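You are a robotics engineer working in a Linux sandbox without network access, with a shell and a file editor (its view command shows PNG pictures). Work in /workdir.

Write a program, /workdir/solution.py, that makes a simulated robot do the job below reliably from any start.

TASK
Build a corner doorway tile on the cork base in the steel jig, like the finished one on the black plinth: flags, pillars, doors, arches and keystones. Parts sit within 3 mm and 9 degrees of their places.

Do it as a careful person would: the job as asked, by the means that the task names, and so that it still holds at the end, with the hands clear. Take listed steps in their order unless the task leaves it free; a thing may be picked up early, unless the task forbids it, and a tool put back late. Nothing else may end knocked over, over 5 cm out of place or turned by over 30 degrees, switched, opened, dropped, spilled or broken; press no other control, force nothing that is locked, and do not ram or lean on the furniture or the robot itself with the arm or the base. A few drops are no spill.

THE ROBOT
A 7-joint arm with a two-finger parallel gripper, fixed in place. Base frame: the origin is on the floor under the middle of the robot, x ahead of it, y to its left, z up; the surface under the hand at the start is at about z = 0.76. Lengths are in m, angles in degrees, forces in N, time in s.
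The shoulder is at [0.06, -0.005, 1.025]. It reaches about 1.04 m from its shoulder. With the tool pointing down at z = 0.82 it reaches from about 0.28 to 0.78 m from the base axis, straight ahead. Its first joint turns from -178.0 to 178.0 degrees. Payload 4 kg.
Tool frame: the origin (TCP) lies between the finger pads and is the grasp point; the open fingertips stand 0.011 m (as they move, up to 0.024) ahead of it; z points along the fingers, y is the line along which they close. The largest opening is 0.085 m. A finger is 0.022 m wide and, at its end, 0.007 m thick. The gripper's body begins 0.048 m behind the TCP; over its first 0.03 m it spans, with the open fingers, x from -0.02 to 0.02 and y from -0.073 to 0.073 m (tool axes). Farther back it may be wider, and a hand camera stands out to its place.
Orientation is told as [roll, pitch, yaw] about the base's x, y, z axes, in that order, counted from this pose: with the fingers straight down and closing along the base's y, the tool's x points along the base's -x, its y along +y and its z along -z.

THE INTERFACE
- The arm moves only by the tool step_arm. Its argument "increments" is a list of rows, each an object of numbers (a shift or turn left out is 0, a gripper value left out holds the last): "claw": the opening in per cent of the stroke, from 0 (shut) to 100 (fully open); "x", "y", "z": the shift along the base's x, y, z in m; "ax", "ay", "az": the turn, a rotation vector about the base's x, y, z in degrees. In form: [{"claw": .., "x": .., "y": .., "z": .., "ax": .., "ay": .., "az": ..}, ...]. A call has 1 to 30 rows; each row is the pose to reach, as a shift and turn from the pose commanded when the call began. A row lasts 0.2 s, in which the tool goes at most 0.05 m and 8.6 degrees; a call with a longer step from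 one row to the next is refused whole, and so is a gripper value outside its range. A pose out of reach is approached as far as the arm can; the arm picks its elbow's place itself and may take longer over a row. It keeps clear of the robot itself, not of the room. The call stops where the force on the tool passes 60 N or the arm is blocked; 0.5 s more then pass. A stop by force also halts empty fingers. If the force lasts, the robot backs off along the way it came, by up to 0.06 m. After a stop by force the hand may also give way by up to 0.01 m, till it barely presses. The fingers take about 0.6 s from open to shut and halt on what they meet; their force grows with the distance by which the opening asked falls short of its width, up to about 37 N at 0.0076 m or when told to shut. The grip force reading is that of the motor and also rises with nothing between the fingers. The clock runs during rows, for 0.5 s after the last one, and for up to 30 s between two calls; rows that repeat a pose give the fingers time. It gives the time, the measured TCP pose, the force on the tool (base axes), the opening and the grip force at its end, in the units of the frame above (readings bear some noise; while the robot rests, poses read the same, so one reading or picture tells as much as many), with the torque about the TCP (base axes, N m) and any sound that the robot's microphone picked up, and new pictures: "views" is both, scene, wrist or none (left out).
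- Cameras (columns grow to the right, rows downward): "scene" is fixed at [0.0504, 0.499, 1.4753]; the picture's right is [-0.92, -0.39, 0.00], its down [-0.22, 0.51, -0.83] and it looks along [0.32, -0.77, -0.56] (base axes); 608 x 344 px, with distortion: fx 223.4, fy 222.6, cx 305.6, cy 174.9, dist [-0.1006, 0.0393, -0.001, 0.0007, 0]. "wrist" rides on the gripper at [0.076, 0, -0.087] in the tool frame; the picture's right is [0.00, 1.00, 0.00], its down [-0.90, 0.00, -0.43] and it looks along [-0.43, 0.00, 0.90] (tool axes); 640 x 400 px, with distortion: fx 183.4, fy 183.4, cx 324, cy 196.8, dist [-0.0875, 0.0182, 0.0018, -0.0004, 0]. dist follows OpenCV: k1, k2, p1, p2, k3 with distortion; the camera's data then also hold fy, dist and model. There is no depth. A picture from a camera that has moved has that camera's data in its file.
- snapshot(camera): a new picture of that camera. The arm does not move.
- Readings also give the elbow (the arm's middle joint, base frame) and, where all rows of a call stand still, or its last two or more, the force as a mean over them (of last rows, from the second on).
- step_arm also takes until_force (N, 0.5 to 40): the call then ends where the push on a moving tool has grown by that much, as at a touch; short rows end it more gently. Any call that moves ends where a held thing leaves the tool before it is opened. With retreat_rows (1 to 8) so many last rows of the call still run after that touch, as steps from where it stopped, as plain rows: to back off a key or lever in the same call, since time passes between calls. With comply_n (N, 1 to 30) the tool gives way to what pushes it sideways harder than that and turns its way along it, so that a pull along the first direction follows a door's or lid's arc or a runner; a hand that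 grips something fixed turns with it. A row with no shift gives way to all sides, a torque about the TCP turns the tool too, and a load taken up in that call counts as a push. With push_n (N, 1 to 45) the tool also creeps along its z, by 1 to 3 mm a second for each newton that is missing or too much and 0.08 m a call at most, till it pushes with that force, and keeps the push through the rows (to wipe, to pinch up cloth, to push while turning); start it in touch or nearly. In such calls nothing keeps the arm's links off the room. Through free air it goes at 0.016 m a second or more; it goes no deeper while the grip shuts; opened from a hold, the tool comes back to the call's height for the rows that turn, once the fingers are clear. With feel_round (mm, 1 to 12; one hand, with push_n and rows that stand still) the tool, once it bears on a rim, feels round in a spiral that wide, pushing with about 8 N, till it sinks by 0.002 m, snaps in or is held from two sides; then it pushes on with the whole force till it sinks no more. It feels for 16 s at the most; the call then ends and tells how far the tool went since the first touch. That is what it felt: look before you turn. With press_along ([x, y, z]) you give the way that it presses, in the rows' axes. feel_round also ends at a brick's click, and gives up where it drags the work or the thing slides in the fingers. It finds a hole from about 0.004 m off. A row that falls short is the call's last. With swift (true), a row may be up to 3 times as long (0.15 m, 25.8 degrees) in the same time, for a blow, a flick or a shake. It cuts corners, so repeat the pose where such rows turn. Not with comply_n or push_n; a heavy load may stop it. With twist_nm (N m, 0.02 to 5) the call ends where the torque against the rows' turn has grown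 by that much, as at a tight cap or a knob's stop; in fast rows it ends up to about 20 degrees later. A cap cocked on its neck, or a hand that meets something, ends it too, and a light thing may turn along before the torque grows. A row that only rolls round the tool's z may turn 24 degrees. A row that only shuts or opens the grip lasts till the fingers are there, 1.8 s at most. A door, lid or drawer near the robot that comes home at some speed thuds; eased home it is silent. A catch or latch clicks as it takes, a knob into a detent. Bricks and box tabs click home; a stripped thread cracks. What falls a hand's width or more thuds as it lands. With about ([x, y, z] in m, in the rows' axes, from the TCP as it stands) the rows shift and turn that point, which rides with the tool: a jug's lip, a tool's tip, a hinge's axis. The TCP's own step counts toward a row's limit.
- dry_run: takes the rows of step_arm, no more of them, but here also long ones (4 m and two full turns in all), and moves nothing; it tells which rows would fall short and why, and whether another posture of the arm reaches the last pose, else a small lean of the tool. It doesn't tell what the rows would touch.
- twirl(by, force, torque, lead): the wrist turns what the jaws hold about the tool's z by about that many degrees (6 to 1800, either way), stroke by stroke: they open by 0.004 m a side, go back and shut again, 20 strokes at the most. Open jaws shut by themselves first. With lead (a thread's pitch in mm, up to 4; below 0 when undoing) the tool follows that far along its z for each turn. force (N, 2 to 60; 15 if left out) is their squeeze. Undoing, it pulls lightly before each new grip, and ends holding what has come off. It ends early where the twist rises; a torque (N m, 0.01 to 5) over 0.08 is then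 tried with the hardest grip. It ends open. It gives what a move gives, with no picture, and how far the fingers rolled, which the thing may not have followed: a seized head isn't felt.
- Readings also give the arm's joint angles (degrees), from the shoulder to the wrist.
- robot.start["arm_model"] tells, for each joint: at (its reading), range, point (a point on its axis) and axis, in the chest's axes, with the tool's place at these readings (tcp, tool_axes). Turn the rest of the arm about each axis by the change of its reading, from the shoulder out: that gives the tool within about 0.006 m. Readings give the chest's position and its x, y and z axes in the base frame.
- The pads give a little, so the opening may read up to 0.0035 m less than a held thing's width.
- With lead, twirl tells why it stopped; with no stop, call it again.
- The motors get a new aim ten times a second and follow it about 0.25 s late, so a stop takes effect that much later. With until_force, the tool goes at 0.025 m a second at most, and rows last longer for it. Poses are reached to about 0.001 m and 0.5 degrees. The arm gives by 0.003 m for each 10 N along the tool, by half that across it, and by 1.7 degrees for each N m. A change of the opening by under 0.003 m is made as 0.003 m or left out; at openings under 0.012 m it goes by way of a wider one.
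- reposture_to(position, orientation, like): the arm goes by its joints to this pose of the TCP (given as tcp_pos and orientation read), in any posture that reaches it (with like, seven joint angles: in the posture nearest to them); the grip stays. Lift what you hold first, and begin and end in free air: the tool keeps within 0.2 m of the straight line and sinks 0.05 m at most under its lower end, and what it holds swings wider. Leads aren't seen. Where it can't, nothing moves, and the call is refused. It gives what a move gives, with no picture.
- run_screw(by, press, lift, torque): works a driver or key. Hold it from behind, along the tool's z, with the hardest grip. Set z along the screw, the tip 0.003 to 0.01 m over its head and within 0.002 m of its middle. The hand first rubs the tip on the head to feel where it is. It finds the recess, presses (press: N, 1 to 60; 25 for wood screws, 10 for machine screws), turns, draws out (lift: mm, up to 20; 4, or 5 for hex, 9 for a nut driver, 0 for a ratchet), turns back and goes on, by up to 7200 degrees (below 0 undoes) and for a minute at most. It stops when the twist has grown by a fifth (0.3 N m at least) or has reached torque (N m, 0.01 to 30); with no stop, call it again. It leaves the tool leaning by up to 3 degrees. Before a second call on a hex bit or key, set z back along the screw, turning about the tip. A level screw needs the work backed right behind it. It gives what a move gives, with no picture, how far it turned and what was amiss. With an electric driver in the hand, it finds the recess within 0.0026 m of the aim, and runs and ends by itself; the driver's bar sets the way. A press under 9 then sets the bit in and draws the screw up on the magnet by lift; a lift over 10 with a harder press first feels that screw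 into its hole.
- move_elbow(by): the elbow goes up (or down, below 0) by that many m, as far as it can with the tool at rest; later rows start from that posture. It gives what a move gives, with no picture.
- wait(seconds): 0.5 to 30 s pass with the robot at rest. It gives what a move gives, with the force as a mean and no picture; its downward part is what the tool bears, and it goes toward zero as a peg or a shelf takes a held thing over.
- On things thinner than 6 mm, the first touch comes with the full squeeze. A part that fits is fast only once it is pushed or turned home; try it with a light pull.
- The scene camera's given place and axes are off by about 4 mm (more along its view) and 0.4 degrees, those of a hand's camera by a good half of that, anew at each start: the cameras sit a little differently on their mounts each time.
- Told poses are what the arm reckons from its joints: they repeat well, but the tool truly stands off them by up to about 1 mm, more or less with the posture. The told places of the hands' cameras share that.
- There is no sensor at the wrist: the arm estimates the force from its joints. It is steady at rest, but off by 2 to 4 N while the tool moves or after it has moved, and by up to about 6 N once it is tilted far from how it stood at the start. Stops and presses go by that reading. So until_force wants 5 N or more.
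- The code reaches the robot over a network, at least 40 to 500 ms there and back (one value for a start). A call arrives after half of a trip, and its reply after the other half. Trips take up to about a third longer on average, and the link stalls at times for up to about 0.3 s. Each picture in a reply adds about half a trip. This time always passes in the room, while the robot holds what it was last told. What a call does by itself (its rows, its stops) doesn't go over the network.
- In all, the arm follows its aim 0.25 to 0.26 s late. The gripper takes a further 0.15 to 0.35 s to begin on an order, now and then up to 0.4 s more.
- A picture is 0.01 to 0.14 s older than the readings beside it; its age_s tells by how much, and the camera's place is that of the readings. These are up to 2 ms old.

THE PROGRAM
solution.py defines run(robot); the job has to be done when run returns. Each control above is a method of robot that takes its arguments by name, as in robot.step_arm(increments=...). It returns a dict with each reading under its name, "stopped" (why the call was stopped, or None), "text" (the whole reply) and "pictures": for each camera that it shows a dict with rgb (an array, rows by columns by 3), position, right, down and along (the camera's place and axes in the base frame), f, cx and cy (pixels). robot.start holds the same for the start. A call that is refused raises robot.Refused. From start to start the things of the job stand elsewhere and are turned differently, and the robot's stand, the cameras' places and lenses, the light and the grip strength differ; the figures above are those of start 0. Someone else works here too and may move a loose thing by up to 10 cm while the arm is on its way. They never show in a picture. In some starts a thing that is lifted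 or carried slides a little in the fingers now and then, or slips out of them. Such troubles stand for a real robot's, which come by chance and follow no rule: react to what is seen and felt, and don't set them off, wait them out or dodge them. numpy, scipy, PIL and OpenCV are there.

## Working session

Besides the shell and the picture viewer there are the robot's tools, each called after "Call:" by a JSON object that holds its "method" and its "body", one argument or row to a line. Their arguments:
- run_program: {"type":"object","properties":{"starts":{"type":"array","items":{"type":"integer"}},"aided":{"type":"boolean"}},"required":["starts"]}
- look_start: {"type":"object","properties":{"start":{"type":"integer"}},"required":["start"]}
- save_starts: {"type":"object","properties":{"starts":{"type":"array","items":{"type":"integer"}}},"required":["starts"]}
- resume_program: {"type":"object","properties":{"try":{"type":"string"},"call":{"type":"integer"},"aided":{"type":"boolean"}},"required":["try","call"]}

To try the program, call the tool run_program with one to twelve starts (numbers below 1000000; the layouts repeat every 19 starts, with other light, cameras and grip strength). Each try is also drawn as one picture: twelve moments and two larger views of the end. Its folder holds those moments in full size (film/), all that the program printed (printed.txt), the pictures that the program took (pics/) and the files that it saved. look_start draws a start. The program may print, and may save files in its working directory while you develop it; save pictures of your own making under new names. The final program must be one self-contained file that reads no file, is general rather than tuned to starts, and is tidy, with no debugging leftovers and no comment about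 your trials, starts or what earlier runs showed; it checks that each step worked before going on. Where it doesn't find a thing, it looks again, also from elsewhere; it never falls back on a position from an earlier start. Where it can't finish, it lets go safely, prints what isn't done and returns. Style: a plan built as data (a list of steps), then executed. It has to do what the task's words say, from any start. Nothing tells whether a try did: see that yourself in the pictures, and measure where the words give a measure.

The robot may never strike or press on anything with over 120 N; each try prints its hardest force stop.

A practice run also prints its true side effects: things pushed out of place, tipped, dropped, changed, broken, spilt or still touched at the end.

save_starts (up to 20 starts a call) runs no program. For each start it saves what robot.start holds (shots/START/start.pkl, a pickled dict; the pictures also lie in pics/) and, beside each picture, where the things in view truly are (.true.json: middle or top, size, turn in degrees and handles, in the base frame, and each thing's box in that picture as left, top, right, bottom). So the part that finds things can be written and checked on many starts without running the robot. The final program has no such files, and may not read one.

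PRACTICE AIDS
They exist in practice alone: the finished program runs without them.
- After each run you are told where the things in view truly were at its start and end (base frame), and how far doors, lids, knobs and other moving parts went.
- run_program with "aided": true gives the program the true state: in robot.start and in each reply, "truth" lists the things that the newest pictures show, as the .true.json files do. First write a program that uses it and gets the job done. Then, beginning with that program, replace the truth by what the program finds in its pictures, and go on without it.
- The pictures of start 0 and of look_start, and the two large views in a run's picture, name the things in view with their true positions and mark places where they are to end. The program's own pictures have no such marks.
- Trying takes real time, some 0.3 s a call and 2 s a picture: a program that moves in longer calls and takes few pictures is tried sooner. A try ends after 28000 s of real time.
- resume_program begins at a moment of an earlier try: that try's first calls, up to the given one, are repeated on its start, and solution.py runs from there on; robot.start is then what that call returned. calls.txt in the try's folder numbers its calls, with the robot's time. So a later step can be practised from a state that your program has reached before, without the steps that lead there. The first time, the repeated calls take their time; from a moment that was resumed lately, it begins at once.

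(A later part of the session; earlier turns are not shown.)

View /tmp/a.png

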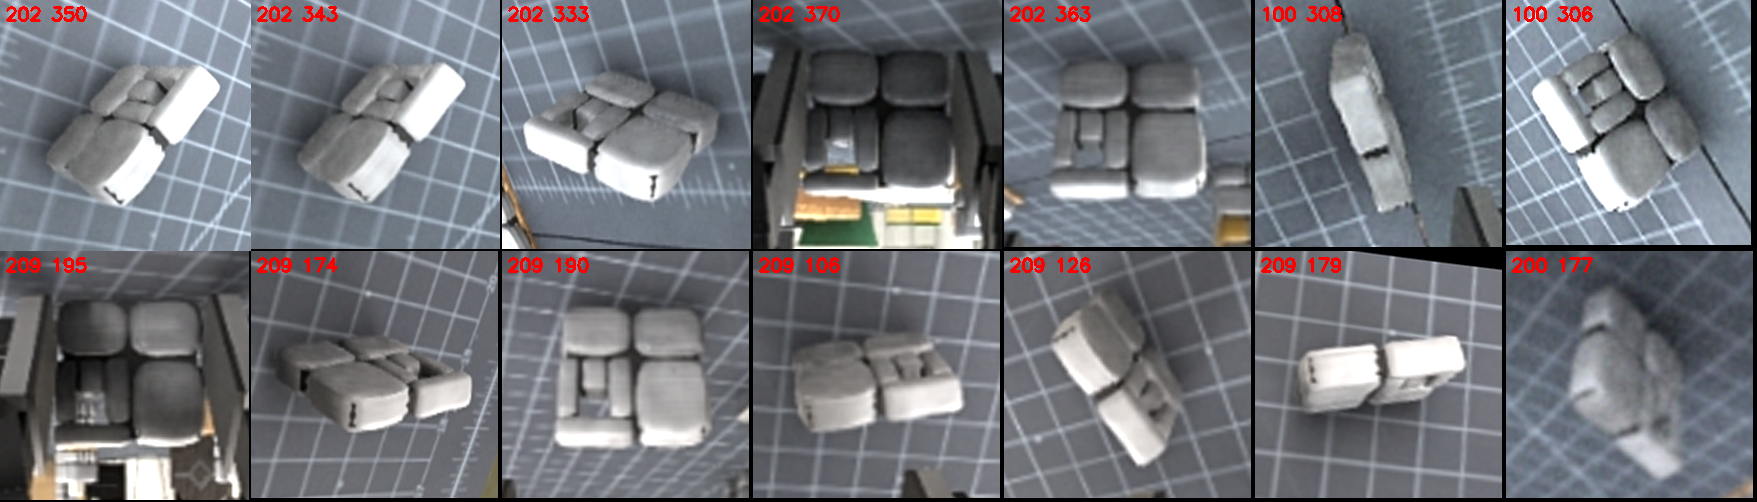

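```bash
cd /workdir && wc -l src/*.py dev/*.py && cat src/a_geometry.py src/b_shapes.py
```

```text
    92 src/a_geometry.py
   163 src/b_shapes.py
   273 src/c_vision.py
   214 src/d_search.py
   123 src/e_arm.py
   157 src/f_grasps.py
   164 src/g_bench.py
   426 src/h_job.py
   104 src/y_patterns.py
    73 dev/base.py
    20 dev/collect.py
     5 dev/ed.py
    15 dev/ex1.py
    21 dev/ex2.py
    26 dev/ex3.py
    67 dev/ex4.py
    40 dev/ex5.py
    51 dev/ex6.py
    87 dev/ex7.py
    62 dev/ex8.py
    57 dev/ex9.py
    80 dev/fake.py
   102 dev/harness.py
    20 dev/holds.py
    43 dev/imp.py
    19 dev/imp2.py
     7 dev/layouts.py
    64 dev/learn.py
    20 dev/learn2.py
    32 dev/lib.py
    85 dev/motion.py
    35 dev/pack.py
    22 dev/plantest.py
    16 dev/rep.py
    37 dev/resurvey.py
    60 dev/sheet.py
  2882 total
import base64
import bz2
import functools
import itertools
import math
from collections import Counter, namedtuple

import cv2
import numpy as np
from scipy import ndimage
from scipy.spatial import ConvexHull, cKDTree
from scipy.spatial.transform import Rotation

TABLE = 760.0
SHOULDER = np.array([60.0, 0.0, 1025.0])
X, Y, UP = np.eye(3)
FLAT = np.array([1.0, 1.0, 0.0])


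# ---------------------------------------------------------------- geometry

def turn(vector):
    return Rotation.from_rotvec(vector, degrees=True).as_matrix()


def rz(angle):
    c, s = math.cos(math.radians(angle)), math.sin(math.radians(angle))
    return np.array([[c, -s, 0], [s, c, 0], [0, 0, 1.0]])


def ry(angle):
    c, s = math.cos(math.radians(angle)), math.sin(math.radians(angle))
    return np.array([[c, 0, s], [0, 1.0, 0], [-s, 0, c]])


def turn_between(a, b):
    return Rotation.from_matrix(b @ a.T).as_rotvec(degrees=True)


def length(v):
    return float(np.linalg.norm(v))


def unit(v):
    return v / length(v)


def heading(v):
    return math.degrees(math.atan2(v[1], v[0]))


def angle_between(a, b):
    return math.degrees(math.atan2(length(np.cross(a, b)), a @ b))


def wrap(angle, period=360.0):
    return (angle + period / 2) % period - period / 2


def at_height(p, z):
    return np.array([p[0], p[1], z], float)


def aligning(a, b):
    """The shortest turn that takes the direction a to b."""
    axis = np.cross(a, b)
    if length(axis) < 1e-6:
        axis = np.cross(a, np.eye(3)[np.argmin(np.abs(a))])
    return turn(unit(axis) * angle_between(a, b))


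class Pose(namedtuple('Pose', 'p R')):
    def __matmul__(self, other):
        return Pose(self.p + self.R @ other.p, self.R @ other.R)

    def inverse(self):
        return Pose(-self.R.T @ self.p, self.R.T)

    def apply(self, points):
        return points @ self.R.T + self.p

    def shifted(self, by):
        return Pose(self.p + by, self.R)

    def twisted(self, twist, about):
        """Shifted by twist[:3] and turned by twist[3:] (radians) about a point."""
        R = Rotation.from_rotvec(twist[3:]).as_matrix()
        return Pose(about + twist[:3] + R @ (self.p - about), R @ self.R)


def level_pose(x, y, z, yaw):
    return Pose(np.array([x, y, z], float), rz(yaw))


# ---------------------------------------------------------------- the things
# Colours are (brightness, warmth), both counted in the brightness of the mat.

MAT, STONE, OCHRE, CREAM = (1.0, 0.0), (1.9, 0.27), (1.6, 1.3), (2.3, 0.65)
STEEL, BLACK, CORK, BEECH, OAK = (2.4, 0.37), (0.5, 0.1), (1.65, 1.15), (1.5, 0.93), (0.75, 0.17)


def box(x, y, z, colour=STONE):
    return np.array(list(itertools.product(x, y, z)), float), colour


def prism(outline, half_depth, colour=STONE):
    return np.array([(x, y, z) for x, z in outline for y in (-half_depth, half_depth)], float), colour


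def peg(x, y, foot, top, colour=CREAM):
    rings = ((3.1, foot), (3.1, top - 3), (2.2, top))
    return np.array([(x + a * r, y + b * r, z) for r, z in rings for a in (-1, 1) for b in (-1, 1)]), colour


def stud(x, y, foot, top):
    return np.array([(x, y, z) + rz(a) @ X * 2.9 for a in range(0, 360, 45) for z in (foot, top)]), STEEL


def around(*pieces):
    return [(corners @ rz(a).T, colour) for corners, colour in pieces for a in (0, 90, 180, 270)]


PIECES = {
    'plain flag': [box((-18.2, 18.2), (-18.2, 18.2), (0, 7.4))],
    'holed flag': [box((-18.2, 18.2), (-18.2, 18.2), (0, 7.4))],
    'pillar': [box((-9.2, 5.6), (-5.6, 9.2), (0, 75.2)), box((5.6, 9.2), (4.2, 9.2), (0, 75.2)),
               box((-9.2, -4.2), (-9.2, -5.6), (0, 75.2)), box((4.2, 9.2), (-9.2, -4.2), (0, 75.2))],
    'jamb': [box((-5.6, 9.2), (-9.2, 9.2), (0, 47.2)), box((-9.2, -5.6), (4.2, 9.2), (0, 47.2)),
             box((-9.2, -5.6), (-9.2, -4.2), (0, 47.2)), peg(0, 0, 47.2, 55.6)],
    'door': [box((-21.8, 21.8), (-2.8, 2.8), (0, 46.6), OAK),
             prism([(-19, 46.6), (19, 46.6), (13, 54.7), (5, 58.9), (-5, 58.9), (-13, 54.7)], 2.8, OAK)],
    'arch': [prism([(-26.5, 1.5), (-14.3, 12.3), (-17, 26.8), (-26.5, 26.8)], 9.2),
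             prism([(-1.7, 12.3), (11.5, 0), (29.5, 0), (29.5, 26.8), (1, 26.8)], 9.2),
             box((-14.5, -1.5), (-9.2, 9.2), (12.3, 16)), box((-30, -26.5), (-2.9, 2.9), (0, 26.8))],
    'keystone': [prism([(-5.7, 0), (5.7, 0), (8.4, 15.9), (-8.4, 15.9)], 10.2, OCHRE)],
    'holder': [box((-30, 30), (-17.3, 17.3), (0, 18.8), BEECH), box((-30, 30), (24.7, 43), (0, 18.8), BEECH),
               box((-30, 30), (-43, -24.7), (0, 18.8), BEECH), box((-29, 29), (-25, 25), (0, 5), BLACK)],
    'jig': [box((-59.9, 59.9), (-59.9, 59.9), (0, 6.4), STEEL), box((-38, 38), (-38, 38), (6.4, 12), CORK),
            *around(box((38, 49.8), (-13.8, 13.8), (6.4, 9.6), BLACK), stud(45, 0, 9.6, 10.9)),
            peg(-28.5, 28.5, 12, 33), peg(28.5, 28.5, 12, 33), peg(-28.5, -28.5, 12, 33), peg(19, -19, 12, 16.6)],
}


class Shape:
    """A solid made of convex pieces, with its stones' pattern where it has one."""

    def __init__(self, kind):
        self.pieces, sides, planes, colours, side_of = [], {}, [], [], []
        for corners, colour in PIECES[kind]:
            own = np.unique(ConvexHull(corners).equations.round(4) + 0.0, axis=0)
            self.pieces.append((corners, slice(len(planes), len(planes) + len(own))))
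            for plane in own:
                planes.append(plane)
                colours.append(colour)
                side_of.append(sides.setdefault((colour, *plane[:3].round()), len(sides)))
        self.planes, self.colours, self.side_of = np.array(planes), np.float32(colours), np.array(side_of)
        self.corners = np.vstack([corners for corners, _ in self.pieces])
        self.low, self.high = self.corners.min(0), self.corners.max(0)
        self.centre = (self.low + self.high) / 2
        self.radius = np.linalg.norm(self.corners - self.centre, axis=1).max()
        self.pattern, self.rests = None, [UP]
        if kind not in ('jig', 'holder'):
            counts = np.round(self.high - self.low).astype(int) + 1
            self.pitch = (self.high - self.low) / (counts - 1)
            grid = self.low + self.pitch * np.moveaxis(np.indices(counts), 0, -1)
            inside = self.outside_by(grid) < 0.5
            self.shell = inside & ~ndimage.binary_erosion(inside)
            self.skin = grid[self.shell]
            self.balance = grid[inside].mean(0)
            self.rests += [up for up in self.steady_faces() if angle_between(up, UP) > 5]

    def steady_faces(self):
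        """The directions that point up in each of the ways that the solid can lie."""
        for plane in np.unique(ConvexHull(self.corners).equations.round(3) + 0.0, axis=0):
            up = -unit(plane[:3])
            corners = (self.corners - self.balance) @ aligning(up, UP).T
            low = corners[:, 2].min()
            foot = ConvexHull(corners[corners[:, 2] < low + 0.2, :2])
            if foot.equations[:, 2].max() < 0.11 * low:
                yield up

    def outside_by(self, points):
        beyond = points @ self.planes[:, :3].T + self.planes[:, 3]
        return np.min([beyond[..., own].max(-1) for _, own in self.pieces], axis=0)

    def paint(self, colours):
        """Spread one colour for each point of the skin over a grid of half the pitch."""
        volume = np.zeros(self.shell.shape + (2,), np.float32)
        volume[self.shell] = colours
        volume = volume[tuple(ndimage.distance_transform_edt(~self.shell, return_distances=False, return_indices=True))]
        self.pattern = ndimage.zoom(volume, [(2 * n - 1) / n for n in self.shell.shape] + [1], order=1)

    def colour_at(self, points, faces):
        if self.pattern is None:
            return self.colours[faces]
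        cells = np.clip(np.rint(2 * (points - self.low) / self.pitch).astype(int), 0, np.array(self.pattern.shape[:3]) - 1)
        return self.pattern[tuple(cells.T)]


SHAPES = {kind: Shape(kind) for kind in PIECES}


class Body:
    def __init__(self, kind, pose):
        self.kind, self.shape, self.pose = kind, SHAPES[kind], pose

    @property
    def centre(self):
        return self.pose.apply(self.shape.centre)

    @property
    def corners(self):
        return self.pose.apply(self.shape.corners)

    @property
    def tilt(self):
        return angle_between(self.pose.R[:, 2], UP)

    @property
    def glow(self):
        """How much warm light falls on its sides from below: the holder throws that on a door that stands in it."""
        return 3.6 if self.kind == 'door' and abs(self.pose.p[2] - TABLE - 5) < 1 and self.tilt < 5 else 0.0

    def at(self, pose):
        return Body(self.kind, pose)


def lying(kind, R, place):
    """A body of this attitude on the table, its middle over a place."""
    shape = SHAPES[kind]
    return Body(kind, Pose(at_height(place[:2] - (R @ shape.centre)[:2], TABLE - (shape.corners @ R[2]).min()), R))


def tip_ahead(opening):
    """How far the fingertips stand ahead of the TCP."""
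    return math.sqrt(57.15 ** 2 - (opening / 2 - 5) ** 2) - 33.1


def hand_boxes(opening):
    """The hand as boxes in the tool's frame: fingers, linkage and palm, then camera and wrist."""
    h, t = opening / 2, tip_ahead(opening)
    finger = [((-11, 11), (h, h + 7.5), (t - 20, t)), ((-12, 12), (h, h + 14), (t - 38, t - 20)),
              ((-19, 19), (min(h, 8), h + 32), (t - 62, t - 38))]
    rest = [((-20, 20), (-73, 73), (-95, t - 62)), ((-38, 38), (-46, 46), (-160, -78)),
            ((38, 106), (-23, 23), (-135, -76)), ((-48, 100), (-48, 48), (-310, -150))]
    return finger + [(x, (-y[1], -y[0]), z) for x, y, z in finger] + rest


def box_points(spans, pitch):
    """Points all over the faces of a box."""
    axes = [np.linspace(a, b, 2 + int((b - a) / pitch)) for a, b in spans]
    grid = np.stack(np.meshgrid(*axes, indexing='ij'), -1)
    shell = np.ones(grid.shape[:3], bool)
    shell[1:-1, 1:-1, 1:-1] = False
    return grid[shell]
```

```bash
cd /workdir && cat src/c_vision.py src/d_search.py
```

```text
# ---------------------------------------------------------------- pictures and model fitting

def blur(image, sigma):
    return cv2.GaussianBlur(image, (0, 0), sigma, borderType=cv2.BORDER_REPLICATE)


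def grow(mask, by):
    return cv2.dilate(mask.astype(np.uint8), cv2.getStructuringElement(cv2.MORPH_ELLIPSE, (2 * by + 1,) * 2)) > 0


def features(colour):
    """Log brightness and warmth per brightness, each scaled to its usual scatter."""
    bright = colour[..., 0] + 0.25
    warm = colour[..., 1] / bright
    return np.dstack([np.log(bright) / 0.09, warm / (1 + 2.5 * np.abs(warm)) / 0.025])


class Camera:
    """The hand camera: its told mount, the error of that mount, and its blur in pixels."""
    mount = Pose(np.array([75.7, 0, -86.9]), ry(-25.5) @ rz(90))

    def __init__(self):
        self.error, self.blur = np.zeros(6), 0.8


def told_pose(data):
    axes = np.column_stack([data['right'], data['down'], data['along']])
    return Pose(1000 * np.array(data['position']), Rotation.from_matrix(axes).as_matrix())


class Picture:
    def __init__(self, data, camera, opening):
        self.data, self.camera, self.told = data, camera, told_pose(data)
        self.tool = self.told @ camera.mount.inverse()
        rgb = data['rgb'].astype(np.float32)
        self.free = np.ones(rgb.shape[:2], np.uint8)
        for spans in hand_boxes(opening)[:7]:
            outline = cv2.convexHull(np.int32(self.project(self.tool.apply(box_points(spans, 12)))))
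            cv2.fillConvexPoly(self.free, outline, 0)
        self.free = cv2.erode(self.free, np.ones((3, 3), np.uint8), borderValue=0)
        glare = (rgb.min(2) > 225) & (rgb.max(2) > 252)
        rgb /= self.mat_colour(rgb)
        bright = rgb.mean(2)
        self.colour = np.dstack([bright, np.where(glare, bright * STEEL[1] / STEEL[0], rgb[..., 0] - rgb[..., 2])])
        self.tint = rgb[..., 1] - self.colour[..., 0]

    def mat_colour(self, rgb):
        pixels = blur(rgb, 1.5)[::3, ::3][self.free[::3, ::3] > 0] + 0.5
        coolness = pixels[:, 2] / pixels[:, 0]
        mat = np.median(pixels[coolness >= np.percentile(coolness, 75)], axis=0)
        for _ in range(3):
            ratio = pixels / mat
            bright = ratio.mean(1, keepdims=True)
            like = (np.abs(bright[:, 0] - 1) < 0.35) & (np.abs(ratio / bright - 1).max(1) < 0.05)
            if like.any():
                mat = np.median(pixels[like], axis=0)
        return mat

    @property
    def pose(self):
        return self.told @ Pose(self.camera.error[:3], Rotation.from_rotvec(self.camera.error[3:]).as_matrix())

    def project(self, points):
        """Pixel places of points; those far outside the view go to (-9, -9)."""
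        q = self.pose.inverse().apply(points)
        z = np.maximum(q[..., 2], 1e-3)
        x, y = q[..., 0] / z, q[..., 1] / z
        k1, k2, p1, p2, k3 = self.data['dist']
        r = x * x + y * y
        g = 1 + r * (k1 + r * (k2 + r * k3))
        u = self.data['cx'] + self.data['f'] * (x * g + 2 * p1 * x * y + p2 * (r + 2 * x * x))
        v = self.data['cy'] + self.data['fy'] * (y * g + p1 * (r + 2 * y * y) + 2 * p2 * x * y)
        return np.clip(np.stack([u, v], -1), -3000, 3000).astype(np.float32)

    def sample(self, image, pixels, how=cv2.INTER_LINEAR):
        return cv2.remap(image, pixels, None, how)

    def shows(self, points):
        """The share of these points that lies in the picture and clear of the hand."""
        return self.sample(self.free, self.project(points[None]), cv2.INTER_NEAREST).mean()


Layer = namedtuple('Layer', 'near colour side')


class Crop:
    """A picture resampled as if its camera looked straight at a point, with the known things drawn to match."""

    def __init__(self, picture, centre, radius, step, others=()):
        eye = picture.pose
        along = unit(centre - eye.p)
        right = unit(np.cross(eye.R[:, 1], along))
        self.frame = Pose(eye.p, np.column_stack([right, np.cross(along, right), along]))
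        depth = length(centre - eye.p)
        self.step, self.focal = step, depth / step
        self.half = int(radius / math.sqrt(max(0.3, 1 - (radius / depth) ** 2)) / step) + 1
        self.slopes = np.arange(-self.half, self.half + 1, dtype=np.float32) / np.float32(self.focal)
        self.rays = np.stack(np.broadcast_arrays(self.slopes, self.slopes[:, None], np.float32(1)), -1)
        pixels = picture.project(self.frame.apply(self.rays * depth))
        zoom = math.sqrt(abs(np.linalg.det(pixels[self.half:, self.half:][[0, 1], [1, 0]] - pixels[self.half, self.half])))
        smoothing = max(0.01, 0.45 * math.sqrt(max(0, zoom ** 2 - 1)))
        self.blur = math.hypot(picture.camera.blur, smoothing) / zoom
        self.seen = np.maximum(picture.sample(blur(picture.colour, smoothing) if smoothing > 0.3 else picture.colour, pixels), np.float32([0, -9]))
        self.valid = picture.sample(picture.free, pixels, cv2.INTER_NEAREST) > 0
        size = self.valid.shape
        layer = Layer(np.zeros(size, np.float32), np.full(size + (2,), MAT, np.float32), np.zeros(size, int))
        self.behind = self.draw(layer, others)

    def project(self, points):
        q = self.frame.inverse().apply(points)
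        return q[..., :2] / np.maximum(q[..., 2:], 1.0) * self.focal + self.half

    def draw(self, base, bodies):
        """Cast the crop's rays at bodies, over what is drawn already; near is the inverse depth."""
        near, colour, side = base.near.copy(), base.colour.copy(), base.side.copy()
        for body in bodies:
            shape, pose = body.shape, self.frame.inverse() @ body.pose
            middle = pose.apply(shape.centre)
            if length(middle[:2]) - 1.5 * shape.radius > 1.42 * self.slopes[-1] * middle[2]:
                continue
            normals = shape.planes[:, :3] @ pose.R.T
            offsets = normals @ pose.p - shape.planes[:, 3]
            planes = np.float32(normals / np.where(offsets == 0, 1e-6, offsets)[:, None])
            face = np.full(near.shape, -1)
            for corners, own in shape.pieces:
                q = pose.apply(corners)
                outline = q[:, :2] / np.maximum(q[:, 2:], 1.0) * self.focal + self.half
                (x0, y0), (x1, y1) = np.maximum(outline.min(0), 0).astype(int), np.maximum(outline.max(0) + 1, 0).astype(int)
                front, (a, b, c) = offsets[own] < 0, planes[own].T[..., None, None]
                hits = a * self.slopes[x0:x1] + (b * self.slopes[y0:y1, None] + c)
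                if hits.size and front.any():
                    entries = hits[front]
                    entry = entries.min(0)
                    met = entry > np.maximum(hits[~front].max(0), near[y0:y1, x0:x1])
                    near[y0:y1, x0:x1][met] = entry[met]
                    face[y0:y1, x0:x1][met] = own.start + np.flatnonzero(front)[entries[:, met].argmin(0)]
            met = face >= 0
            faces = face[met]
            points = pose.inverse().apply(self.rays[met] / near[met][:, None])
            height = np.maximum(points @ body.pose.R[2] + body.pose.p[2] - TABLE, 0)
            aside = 1 - (shape.planes[:, :3] @ body.pose.R[2])[faces]
            shade = np.maximum(0.25, 1 - aside * (0.34 + 0.25 * np.exp(-height / 7)))
            colour[met] = shape.colour_at(points, faces) * np.c_[shade, shade * (1 + body.glow * aside * np.exp(-height / 45))]
            side[met] = side.max() + 1 + shape.side_of[faces]
        return Layer(near, colour, side)

    def expected(self, layer, softness=0.0):
        """The layer as this camera would show it, each side lit as brightly as it is seen."""
        sides, weight, prior = layer.side.ravel(), self.valid.ravel(), 12 / self.step ** 2
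        gains = ((np.bincount(sides, weight * self.seen[..., 0].ravel()) + prior)
                 / (np.bincount(sides, weight * blur(layer.colour[..., 0], self.blur).ravel()) + prior))
        lit = layer.colour * np.float32(np.clip(gains, 0.5, 1.6))[layer.side][..., None]
        return features(blur(lit, math.hypot(self.blur, softness / self.step)))

    def misfit(self, expected, softness=0.0):
        """Seen minus expected, with most of the broad shading taken out."""
        seen = blur(self.seen, softness / self.step) if softness else self.seen
        rest = (features(seen) - expected) * self.valid[..., None]
        return (rest - np.float32([0.85, 0.4]) * blur(rest, 3.5 / self.step)) * self.valid[..., None]

    def pull(self, bodies, about, softness):
        """Normal equations for the twist about a point that makes bodies fit this crop better."""
        layer = self.draw(self.behind, bodies)
        own = layer.near > self.behind.near
        zone = grow(own, math.ceil((1.0 + 1.5 * softness) / self.step)) & self.valid
        zone &= cv2.dilate(layer.near * own, np.ones((2 * math.ceil((1.0 + 1.5 * softness) / self.step) + 1,) * 2)) > 0.97 * layer.near
        if not zone.any():
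            return np.zeros((6, 6)), np.zeros(6)
        expected = self.expected(layer, softness)
        rest = self.misfit(expected, softness)[zone]
        size = 2 * math.ceil((1.0 + 1.5 * softness) / self.step) + 1
        near = np.where(own, layer.near, cv2.dilate(layer.near * own, np.ones((size, size))))[zone]
        gx, gy = (cv2.Sobel(expected, -1, *order, ksize=1, scale=0.5)[zone] for order in ((1, 0), (0, 1)))
        rays = self.rays[zone]
        shift = np.stack([-gx, -gy, gx * rays[:, :1] + gy * rays[:, 1:2]], -1) * (self.focal * near)[:, None, None] @ self.frame.R.T
        arms = self.frame.apply(rays / near[:, None]) - about
        slope = np.concatenate([shift, np.cross(arms[:, None], shift)], -1).reshape(-1, 6)
        weighted = slope.T * (self.step ** 2 / (1 + (rest.ravel() / 2) ** 2))
        return weighted @ slope, weighted @ rest.ravel()

    def costs(self, bodies):
        """The misfit round the bodies without them and with them."""
        layer = self.draw(self.behind, bodies)
        zone = grow(layer.near > self.behind.near, math.ceil(3 / self.step)) & self.valid
        return np.array([np.log1p((self.misfit(self.expected(drawn))[zone] / 2) ** 2).sum()
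                         for drawn in (self.behind, layer)]) * self.step ** 2


ON_TABLE = np.eye(6)[:, [0, 1, 5]]
LEVEL = np.eye(6)[:, [0, 1, 2, 5]]
ANY_WAY = np.eye(6)


class Fit(namedtuple('Fit', 'bodies gain quality')):
    """gain is the misfit that the bodies take away, quality its share of all the misfit round them."""

    @property
    def body(self):
        return self.bodies[0]


def fit(bodies, crops, freedom, softnesses):
    """Move bodies, as one, to where they best explain the crops."""
    lever = np.array([1, 1, 1] + [bodies[0].shape.radius] * 3)
    for softness in softnesses:
        about = bodies[0].centre
        H, b = map(sum, zip(*(crop.pull(bodies, about, softness) for crop in crops)))
        twist = freedom @ np.linalg.solve(freedom.T @ (H + np.diag(2.0 * lever ** 2)) @ freedom, freedom.T @ b) * 1.3
        twist /= max(1, length(twist * lever) / (1 + 2 * softness))
        bodies = [body.at(body.pose.twisted(twist, about)) for body in bodies]
    without, within = sum(crop.costs(bodies) for crop in crops)
    return Fit(bodies, without - within, (without - within) / (without + 1))


def calibrate(camera, jig, pictures):
    """Find the error of the camera's mount, its blur and the jig's place together."""
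    prior = np.diag([1 / 2.0 ** 2] * 3 + [1 / 0.004 ** 2] * 3 + [0] * 3) * 400
    for step, softness in [(2.0, 4), (2.0, 3), (2.0, 2), (2.0, 2), (1.5, 1), (1.0, 1), (1.0, 0), (0.7, 0), (0.7, 0), (0.7, 0)]:
        H, b = prior.copy(), -prior @ np.r_[camera.error, 0, 0, 0]
        for picture in pictures:
            own_H, own_b = Crop(picture, jig.centre, 95, step).pull([jig], jig.centre, softness)
            eye, arm = picture.pose, jig.centre - picture.pose.p
            effect = np.c_[-np.block([[eye.R, np.cross(eye.R.T, arm).T], [np.zeros((3, 3)), eye.R]]), ON_TABLE]
            H, b = H + effect.T @ own_H @ effect, b + effect.T @ own_b
        change = np.linalg.solve(H, b) * 1.2
        camera.error = camera.error + change[:6]
        jig = jig.at(jig.pose.twisted(ON_TABLE @ change[6:], jig.centre))
        if softness == 0 and step == 1.0:
            misfits = {}
            for camera.blur in np.arange(0.5, 1.9, 0.15):
                misfits[camera.blur] = sum(Crop(picture, jig.centre, 95, 1.0).costs([jig])[1] for picture in pictures[:2])
            camera.blur = min(misfits, key=misfits.get)
    return jig


class Imprint:
    """How a part looks as the fingers take it; later pictures show against this how it has slid and pivoted."""

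    def __init__(self, picture, part):
        crop = Crop(picture, part.centre, part.shape.radius + 3, 0.7)
        near = crop.draw(crop.behind, [part]).near
        self.inner = ~grow((near == 0) | ~crop.valid, 3)
        self.points = part.pose.inverse().apply(crop.frame.apply(crop.rays / np.maximum(near, 1e-3)[..., None]))
        self.look = self.detail(picture, part)

    def detail(self, picture, part):
        """The fine light and dark on the part's faces, were it in this place."""
        pixels = picture.project(part.pose.apply(self.points))
        weight = np.float32(self.inner * picture.sample(picture.free, pixels))
        bright = blur(np.log(picture.sample(picture.colour[..., 0], pixels) + 0.1) * weight, 0.7) / (blur(weight, 0.7) + 1e-6)
        detail = ((bright - blur(bright * weight, 4) / (blur(weight, 4) + 1e-6)) * weight)[self.inner]
        return detail / (length(detail) + 1e-6)

    def follow(self, picture, part, pivot):
        """The part moved between the pads till it looks as it did, and how well it then does."""
        x, y, z = picture.tool.R.T
        moves = np.array([np.r_[x, 0, 0, 0], np.r_[z, 0, 0, 0], np.r_[0, 0, 0, y / 30]])
        prior, amounts = np.diag(IMPRINT_PRIOR), np.zeros(3)

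        def moved(by):
            return part.at(part.pose.twisted(by @ moves, pivot))

        for _ in range(10):
            slope = np.array([self.detail(picture, moved(amounts + nudge)) - self.detail(picture, moved(amounts - nudge))
                              for nudge in 0.3 * np.eye(3)]) / 0.6
            rest = self.look - self.detail(picture, moved(amounts))
            amounts += 1.3 * np.linalg.solve(slope @ slope.T + prior, slope @ rest - prior @ amounts)
        return moved(amounts), float(self.look @ self.detail(picture, moved(amounts)))


IMPRINT_PRIOR = [0.01, 0.0003, 0.0003]


# ---------------------------------------------------------------- finding things

def nearest_views(pictures, point, count=4):
    around_point = point + 15 * np.vstack([np.eye(3), -np.eye(3)])
    showing = [picture for picture in pictures if picture.shows(around_point) > 0.8]
    return sorted(showing, key=lambda picture: length(picture.pose.p - point))[:count]


def refine(body, views, others, freedom, softnesses=(2, 1, 1, 0.5, 0, 0), step=0.8):
    if not views:
        return Fit([body], 0.0, 0.0)
    return fit([body], [Crop(view, body.centre, body.shape.radius + 12, step, others) for view in views], freedom, softnesses)


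def resting(kind, place, rests, every=15):
    return [lying(kind, rz(yaw) @ aligning(up, UP), place) for up in rests for yaw in range(0, 360, every)]


def tumbled(kind, centre, every=20):
    """A body in attitudes spread evenly over all that there are."""
    count = int(41250 / every ** 2)
    ups = [ry(math.degrees(math.acos(1 - (2 * k + 1) / count))) @ rz(137.5 * k) for k in range(count)]
    return [Body(kind, Pose(centre - rz(yaw) @ R @ SHAPES[kind].centre, rz(yaw) @ R)) for R in ups for yaw in range(0, 360, every)]


def shifts_within(reach, pitch, heights=(0,)):
    steps = np.arange(-reach, reach + 0.1, pitch)
    return np.array(list(itertools.product(steps, steps, heights)))


def match(guesses, shifts, pictures, others, step):
    """Slide a drawing of each guess over the pictures; give the guesses at their best shifts, best first."""
    centre = np.mean([guess.centre for guess in guesses], axis=0)
    size = max(guess.shape.radius + length(guess.centre - centre) for guess in guesses) + 3 * step
    reach = np.linalg.norm(shifts, axis=1).max()
    costs = np.zeros((2, len(guesses), len(shifts)), np.float32)
    for picture in pictures:
        crop, stencil = Crop(picture, centre, size + reach, step, others), Crop(picture, centre, size, step)
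        plain = features(blur(crop.behind.colour, crop.blur + 0.5))
        seen = features(blur(crop.seen, 0.5))
        seen, plain = np.where(crop.valid[..., None], seen, plain) * TRUST, plain * TRUST
        energy, unexplained = (seen ** 2).sum(2), ((seen - plain) ** 2).sum(2)
        places = (crop.project(centre + shifts) - stencil.half).T[::-1]
        for k, guess in enumerate(guesses):
            layer = stencil.draw(stencil.behind, [guess])
            own, ring = layer.near > 0, grow(layer.near > 0, 2)
            drawn = features(blur(layer.colour, crop.blur + 0.5)) * TRUST * own[..., None]
            inside, outside = np.float32(own), np.float32(ring & ~own)
            rim, body = (cv2.matchTemplate(unexplained, mask, cv2.TM_CCORR) for mask in (outside, inside))
            left = cv2.matchTemplate(energy, inside, cv2.TM_CCORR) - 2 * cv2.matchTemplate(seen, drawn, cv2.TM_CCORR) + (drawn ** 2).sum()
            for row, cost in enumerate((left + rim, body + rim)):
                costs[row, k] += ndimage.map_coordinates(cost, places, order=1, mode='nearest')
    shares = (costs[0] + 1) / (costs[1] + 1)
    return [(guesses[k].at(guesses[k].pose.shifted(shifts[shares[k].argmin()])), shares[k].min()) for k in np.argsort(shares.min(1))]


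TRUST = np.float32([0.6, 1.0])


def identify(guesses, shifts, views, others, freedom, keep=6):
    """The best fit that comes of the few most promising of many guesses."""
    chosen = []
    for guess, share in match(guesses, shifts, views[:3], others, 1.6):
        if share > 0.75 or len(chosen) == keep:
            break
        if all(guess.kind != other.kind or length(turn_between(guess.pose.R, other.pose.R)) > 35 for other in chosen):
            chosen.append(guess)
    rough = sorted((refine(guess, views[:3], others, freedom, (3, 2, 1, 1), 1.3) for guess in chosen), key=merit, reverse=True)
    fine = [refine(found.body, views, others, freedom, (1, 0.5, 0, 0)) for found in rough[:1 + keep // 3]]
    return max(fine, key=merit, default=Fit(guesses[:1], 0.0, 0.0))


def merit(found):
    return found.quality * abs(found.gain) ** 0.25


def beyond(now, before):
    """How far features lie outside all that another picture shows at and next to each pixel."""
    kernel = np.ones((3, 3))
    return np.linalg.norm(np.maximum(0, np.maximum(now - cv2.dilate(before, kernel), cv2.erode(before, kernel) - now)), axis=2)


Blob = namedtuple('Blob', 'centre size places')


class Chart:
    """The table from above: where it ends, and how high the things on it stand that have no model."""
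    CELL, SIZE, LEVELS, TALLEST = 2.0, 600, np.arange(3.0, 130, 6), 128

    def __init__(self, centre, pictures):
        self.origin = centre[:2] - self.CELL * self.SIZE / 2
        votes = np.zeros((2, self.SIZE, self.SIZE))
        for picture in pictures:
            crop, bare, _ = self.read(picture, [])
            votes += [self.warp(crop, bare, 0), self.warp(crop, crop.valid, 0)]
        labels, _ = ndimage.label(~grow(votes[0] < np.maximum(2, 0.8 * votes[1]), 3))
        sizes = np.bincount(labels.ravel())[1:]
        mat = self.places(*np.nonzero(np.isin(labels, 1 + np.flatnonzero(sizes > 0.1 * sizes.max()))))
        self.table = grow(self.cover(mat), 3)
        self.unseen = ~grow(self.cover(np.vstack([mat, SHOULDER])), 3)
        self.clear, self.odd = np.zeros((2, len(self.LEVELS), self.SIZE, self.SIZE), np.uint8)
        self.clutter = np.zeros((self.SIZE, self.SIZE), np.float32)
        self.first_views, self.first_known = [], []

    def cells(self, points):
        """Row and column indices under points."""
        cells = np.clip(np.rint((points[..., :2] - self.origin) / self.CELL).astype(int), 0, self.SIZE - 1)
        return cells[..., 1], cells[..., 0]

    def places(self, rows, columns):
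        return np.stack([self.origin[0] + self.CELL * columns, self.origin[1] + self.CELL * rows, TABLE + 0.0 * rows], -1)

    def cover(self, points):
        outline = cv2.convexHull(np.int32(np.rint((points[:, :2] - self.origin) / self.CELL)))
        return cv2.fillConvexPoly(np.zeros((self.SIZE, self.SIZE), np.uint8), outline, 1) > 0

    def warp(self, crop, image, height, flags=cv2.WARP_INVERSE_MAP):
        """What a crop that looks straight down shows behind each cell at a height."""
        a, b, c = crop.project(self.places(np.array([0, 0, 1]), np.array([0, 1, 0])) + height * UP)
        size = (self.SIZE, self.SIZE) if flags else crop.valid.shape
        warped = cv2.warpAffine(np.float32(image), np.column_stack([b - a, c - a, a]), size, flags=flags)
        return warped > 0 if image.dtype == bool else warped

    @staticmethod
    def read(picture, known):
        """A view straight down, where it shows bare mat, and where something that isn't known."""
        height = picture.pose.p[2] - TABLE
        crop = Crop(picture, at_height(picture.pose.p, TABLE), 0.84 * height, height / 170, known)
        bright, warm = np.moveaxis(blur(crop.seen, 0.8), -1, 0)
        bare = (np.abs(warm) < 0.03 + 0.045 * bright) & (bright < 1.6) & (bright > 0.35)
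        unknown = crop.valid & ~grow(crop.behind.near > 0, 3)
        return crop, bare & unknown, ~bare & unknown

    def carve(self, pictures, known):
        """Whatever no picture looks through to the bare mat may be solid."""
        self.clear[:] = self.odd[:] = 0
        for picture in pictures:
            crop, bare, strange = self.read(picture, known)
            on_table = self.warp(crop, ~grow(~self.table, 2), 0, flags=0)
            bare = ~grow(~bare, 1) & on_table
            for k, height in enumerate(self.LEVELS):
                self.clear[k] += self.warp(crop, bare, height)
                self.odd[k] += self.warp(crop, strange & on_table, height)
        solid = np.logical_and.accumulate(self.clear == 0) & ndimage.binary_opening((self.clear[0] == 0) & (self.odd[0] >= 2), iterations=2)
        self.clutter = np.float32(np.minimum(solid.sum(0) * 6 + 3 * solid[0], self.TALLEST))

    def blobs(self):
        solid = ((self.odd[1:4] >= 2) & (self.odd[1:4] >= 4 * np.int16(self.clear[1:4]))).any(0) & self.table
        labels, _ = ndimage.label(ndimage.binary_opening(solid, iterations=2))
        for k, box in enumerate(ndimage.find_objects(labels), 1):
            rows, columns = np.nonzero(labels[box] == k)
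            places = self.places(rows + box[0].start, columns + box[1].start)
            centre, size, _ = cv2.minAreaRect(np.float32(places[:, :2]))
            yield Blob(at_height(centre, TABLE), np.sort(size), places)

    def novelty(self, picture, first, known):
        """A view straight down, and how far it is from both the known bodies and the first view from there."""
        crop, _, strange = self.read(picture, known)
        now = features(blur(crop.seen, 0.7))
        novelty = np.where(crop.behind.near > 0, beyond(now, crop.expected(crop.behind, 0.7 * crop.step)), 3 * strange)
        old = self.read(first, self.first_known)[0]
        change = beyond(now, features(blur(old.seen, 0.7)))
        return crop, blur(np.float32(np.clip(novelty, 0, np.where(old.behind.near > 0, 3, np.minimum(change, 3)))), 1.0)

    def is_old(self, found):
        """Whether a find is only something that lay there from the first."""
        views = nearest_views(self.first_views, found.body.centre)
        return refine(found.body, views, self.first_known, ON_TABLE, ()).quality > max(0.2, found.quality - 0.25)

    def suspects(self, pictures, known):
        """The places where most views show something new, the plainest first."""
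        levels = self.LEVELS[:18]
        total, count = np.zeros((2, len(levels), self.SIZE, self.SIZE), np.float32)
        for picture, first in zip(pictures, self.first_views):
            crop, novelty = self.novelty(picture, first, known)
            for k, height in enumerate(levels):
                open_view = self.warp(crop, crop.valid & (crop.behind.near * (crop.frame.p[2] - TABLE - height) < 1), height)
                total[k] += self.warp(crop, novelty, height) * open_view
                count[k] += open_view
        top = ndimage.maximum_filter(self.heights(known, 0) - TABLE, 7)
        scores = total / (count + 0.7) * (levels[:, None, None] < top + 16) * self.table
        score = blur(scores.max(0), 1.5)
        places = []
        while len(places) < 6 and score.max() > 0.5:
            peak = np.unravel_index(score.argmax(), score.shape)
            labels, _ = ndimage.label(score > 0.6 * score[peak])
            rows, columns = np.nonzero(labels == labels[peak])
            near = np.hypot(rows - peak[0], columns - peak[1]) < 70 / self.CELL
            rows, columns = rows[near], columns[near]
            profile = scores[:, rows, columns].sum(1)
            places.append((score[rows, columns].sum(), self.places(rows, columns).mean(0) + UP * np.average(levels, weights=profile ** 4)))
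            score[grow(self.cover(self.places(rows, columns)), 4)] = 0
        return [place for _, place in sorted(places, key=lambda weighed: -weighed[0])]

    def heights(self, bodies, leeway):
        """How high each cell is built up, with these bodies and the clutter taken as lower by some leeway."""
        heights = np.where(self.unseen, np.float32(160), np.maximum(self.clutter - leeway, 0)) + TABLE
        for body in bodies:
            for corners, _ in body.shape.pieces:
                corners = body.pose.apply(corners)
                np.maximum(heights, corners[:, 2].max(), out=heights, where=self.cover(corners))
        return heights


def plan_size(kind):
    return np.sort(np.ptp(SHAPES[kind].corners[:, :2], axis=0))


def tiles(places, pitch):
    """The middles of the squares that these places fill."""
    _, tile, counts = np.unique(np.floor((places - places.min(0)) / pitch), axis=0, return_inverse=True, return_counts=True)
    return [places[tile == k].mean(0) for k in np.flatnonzero(counts > 12)]
```

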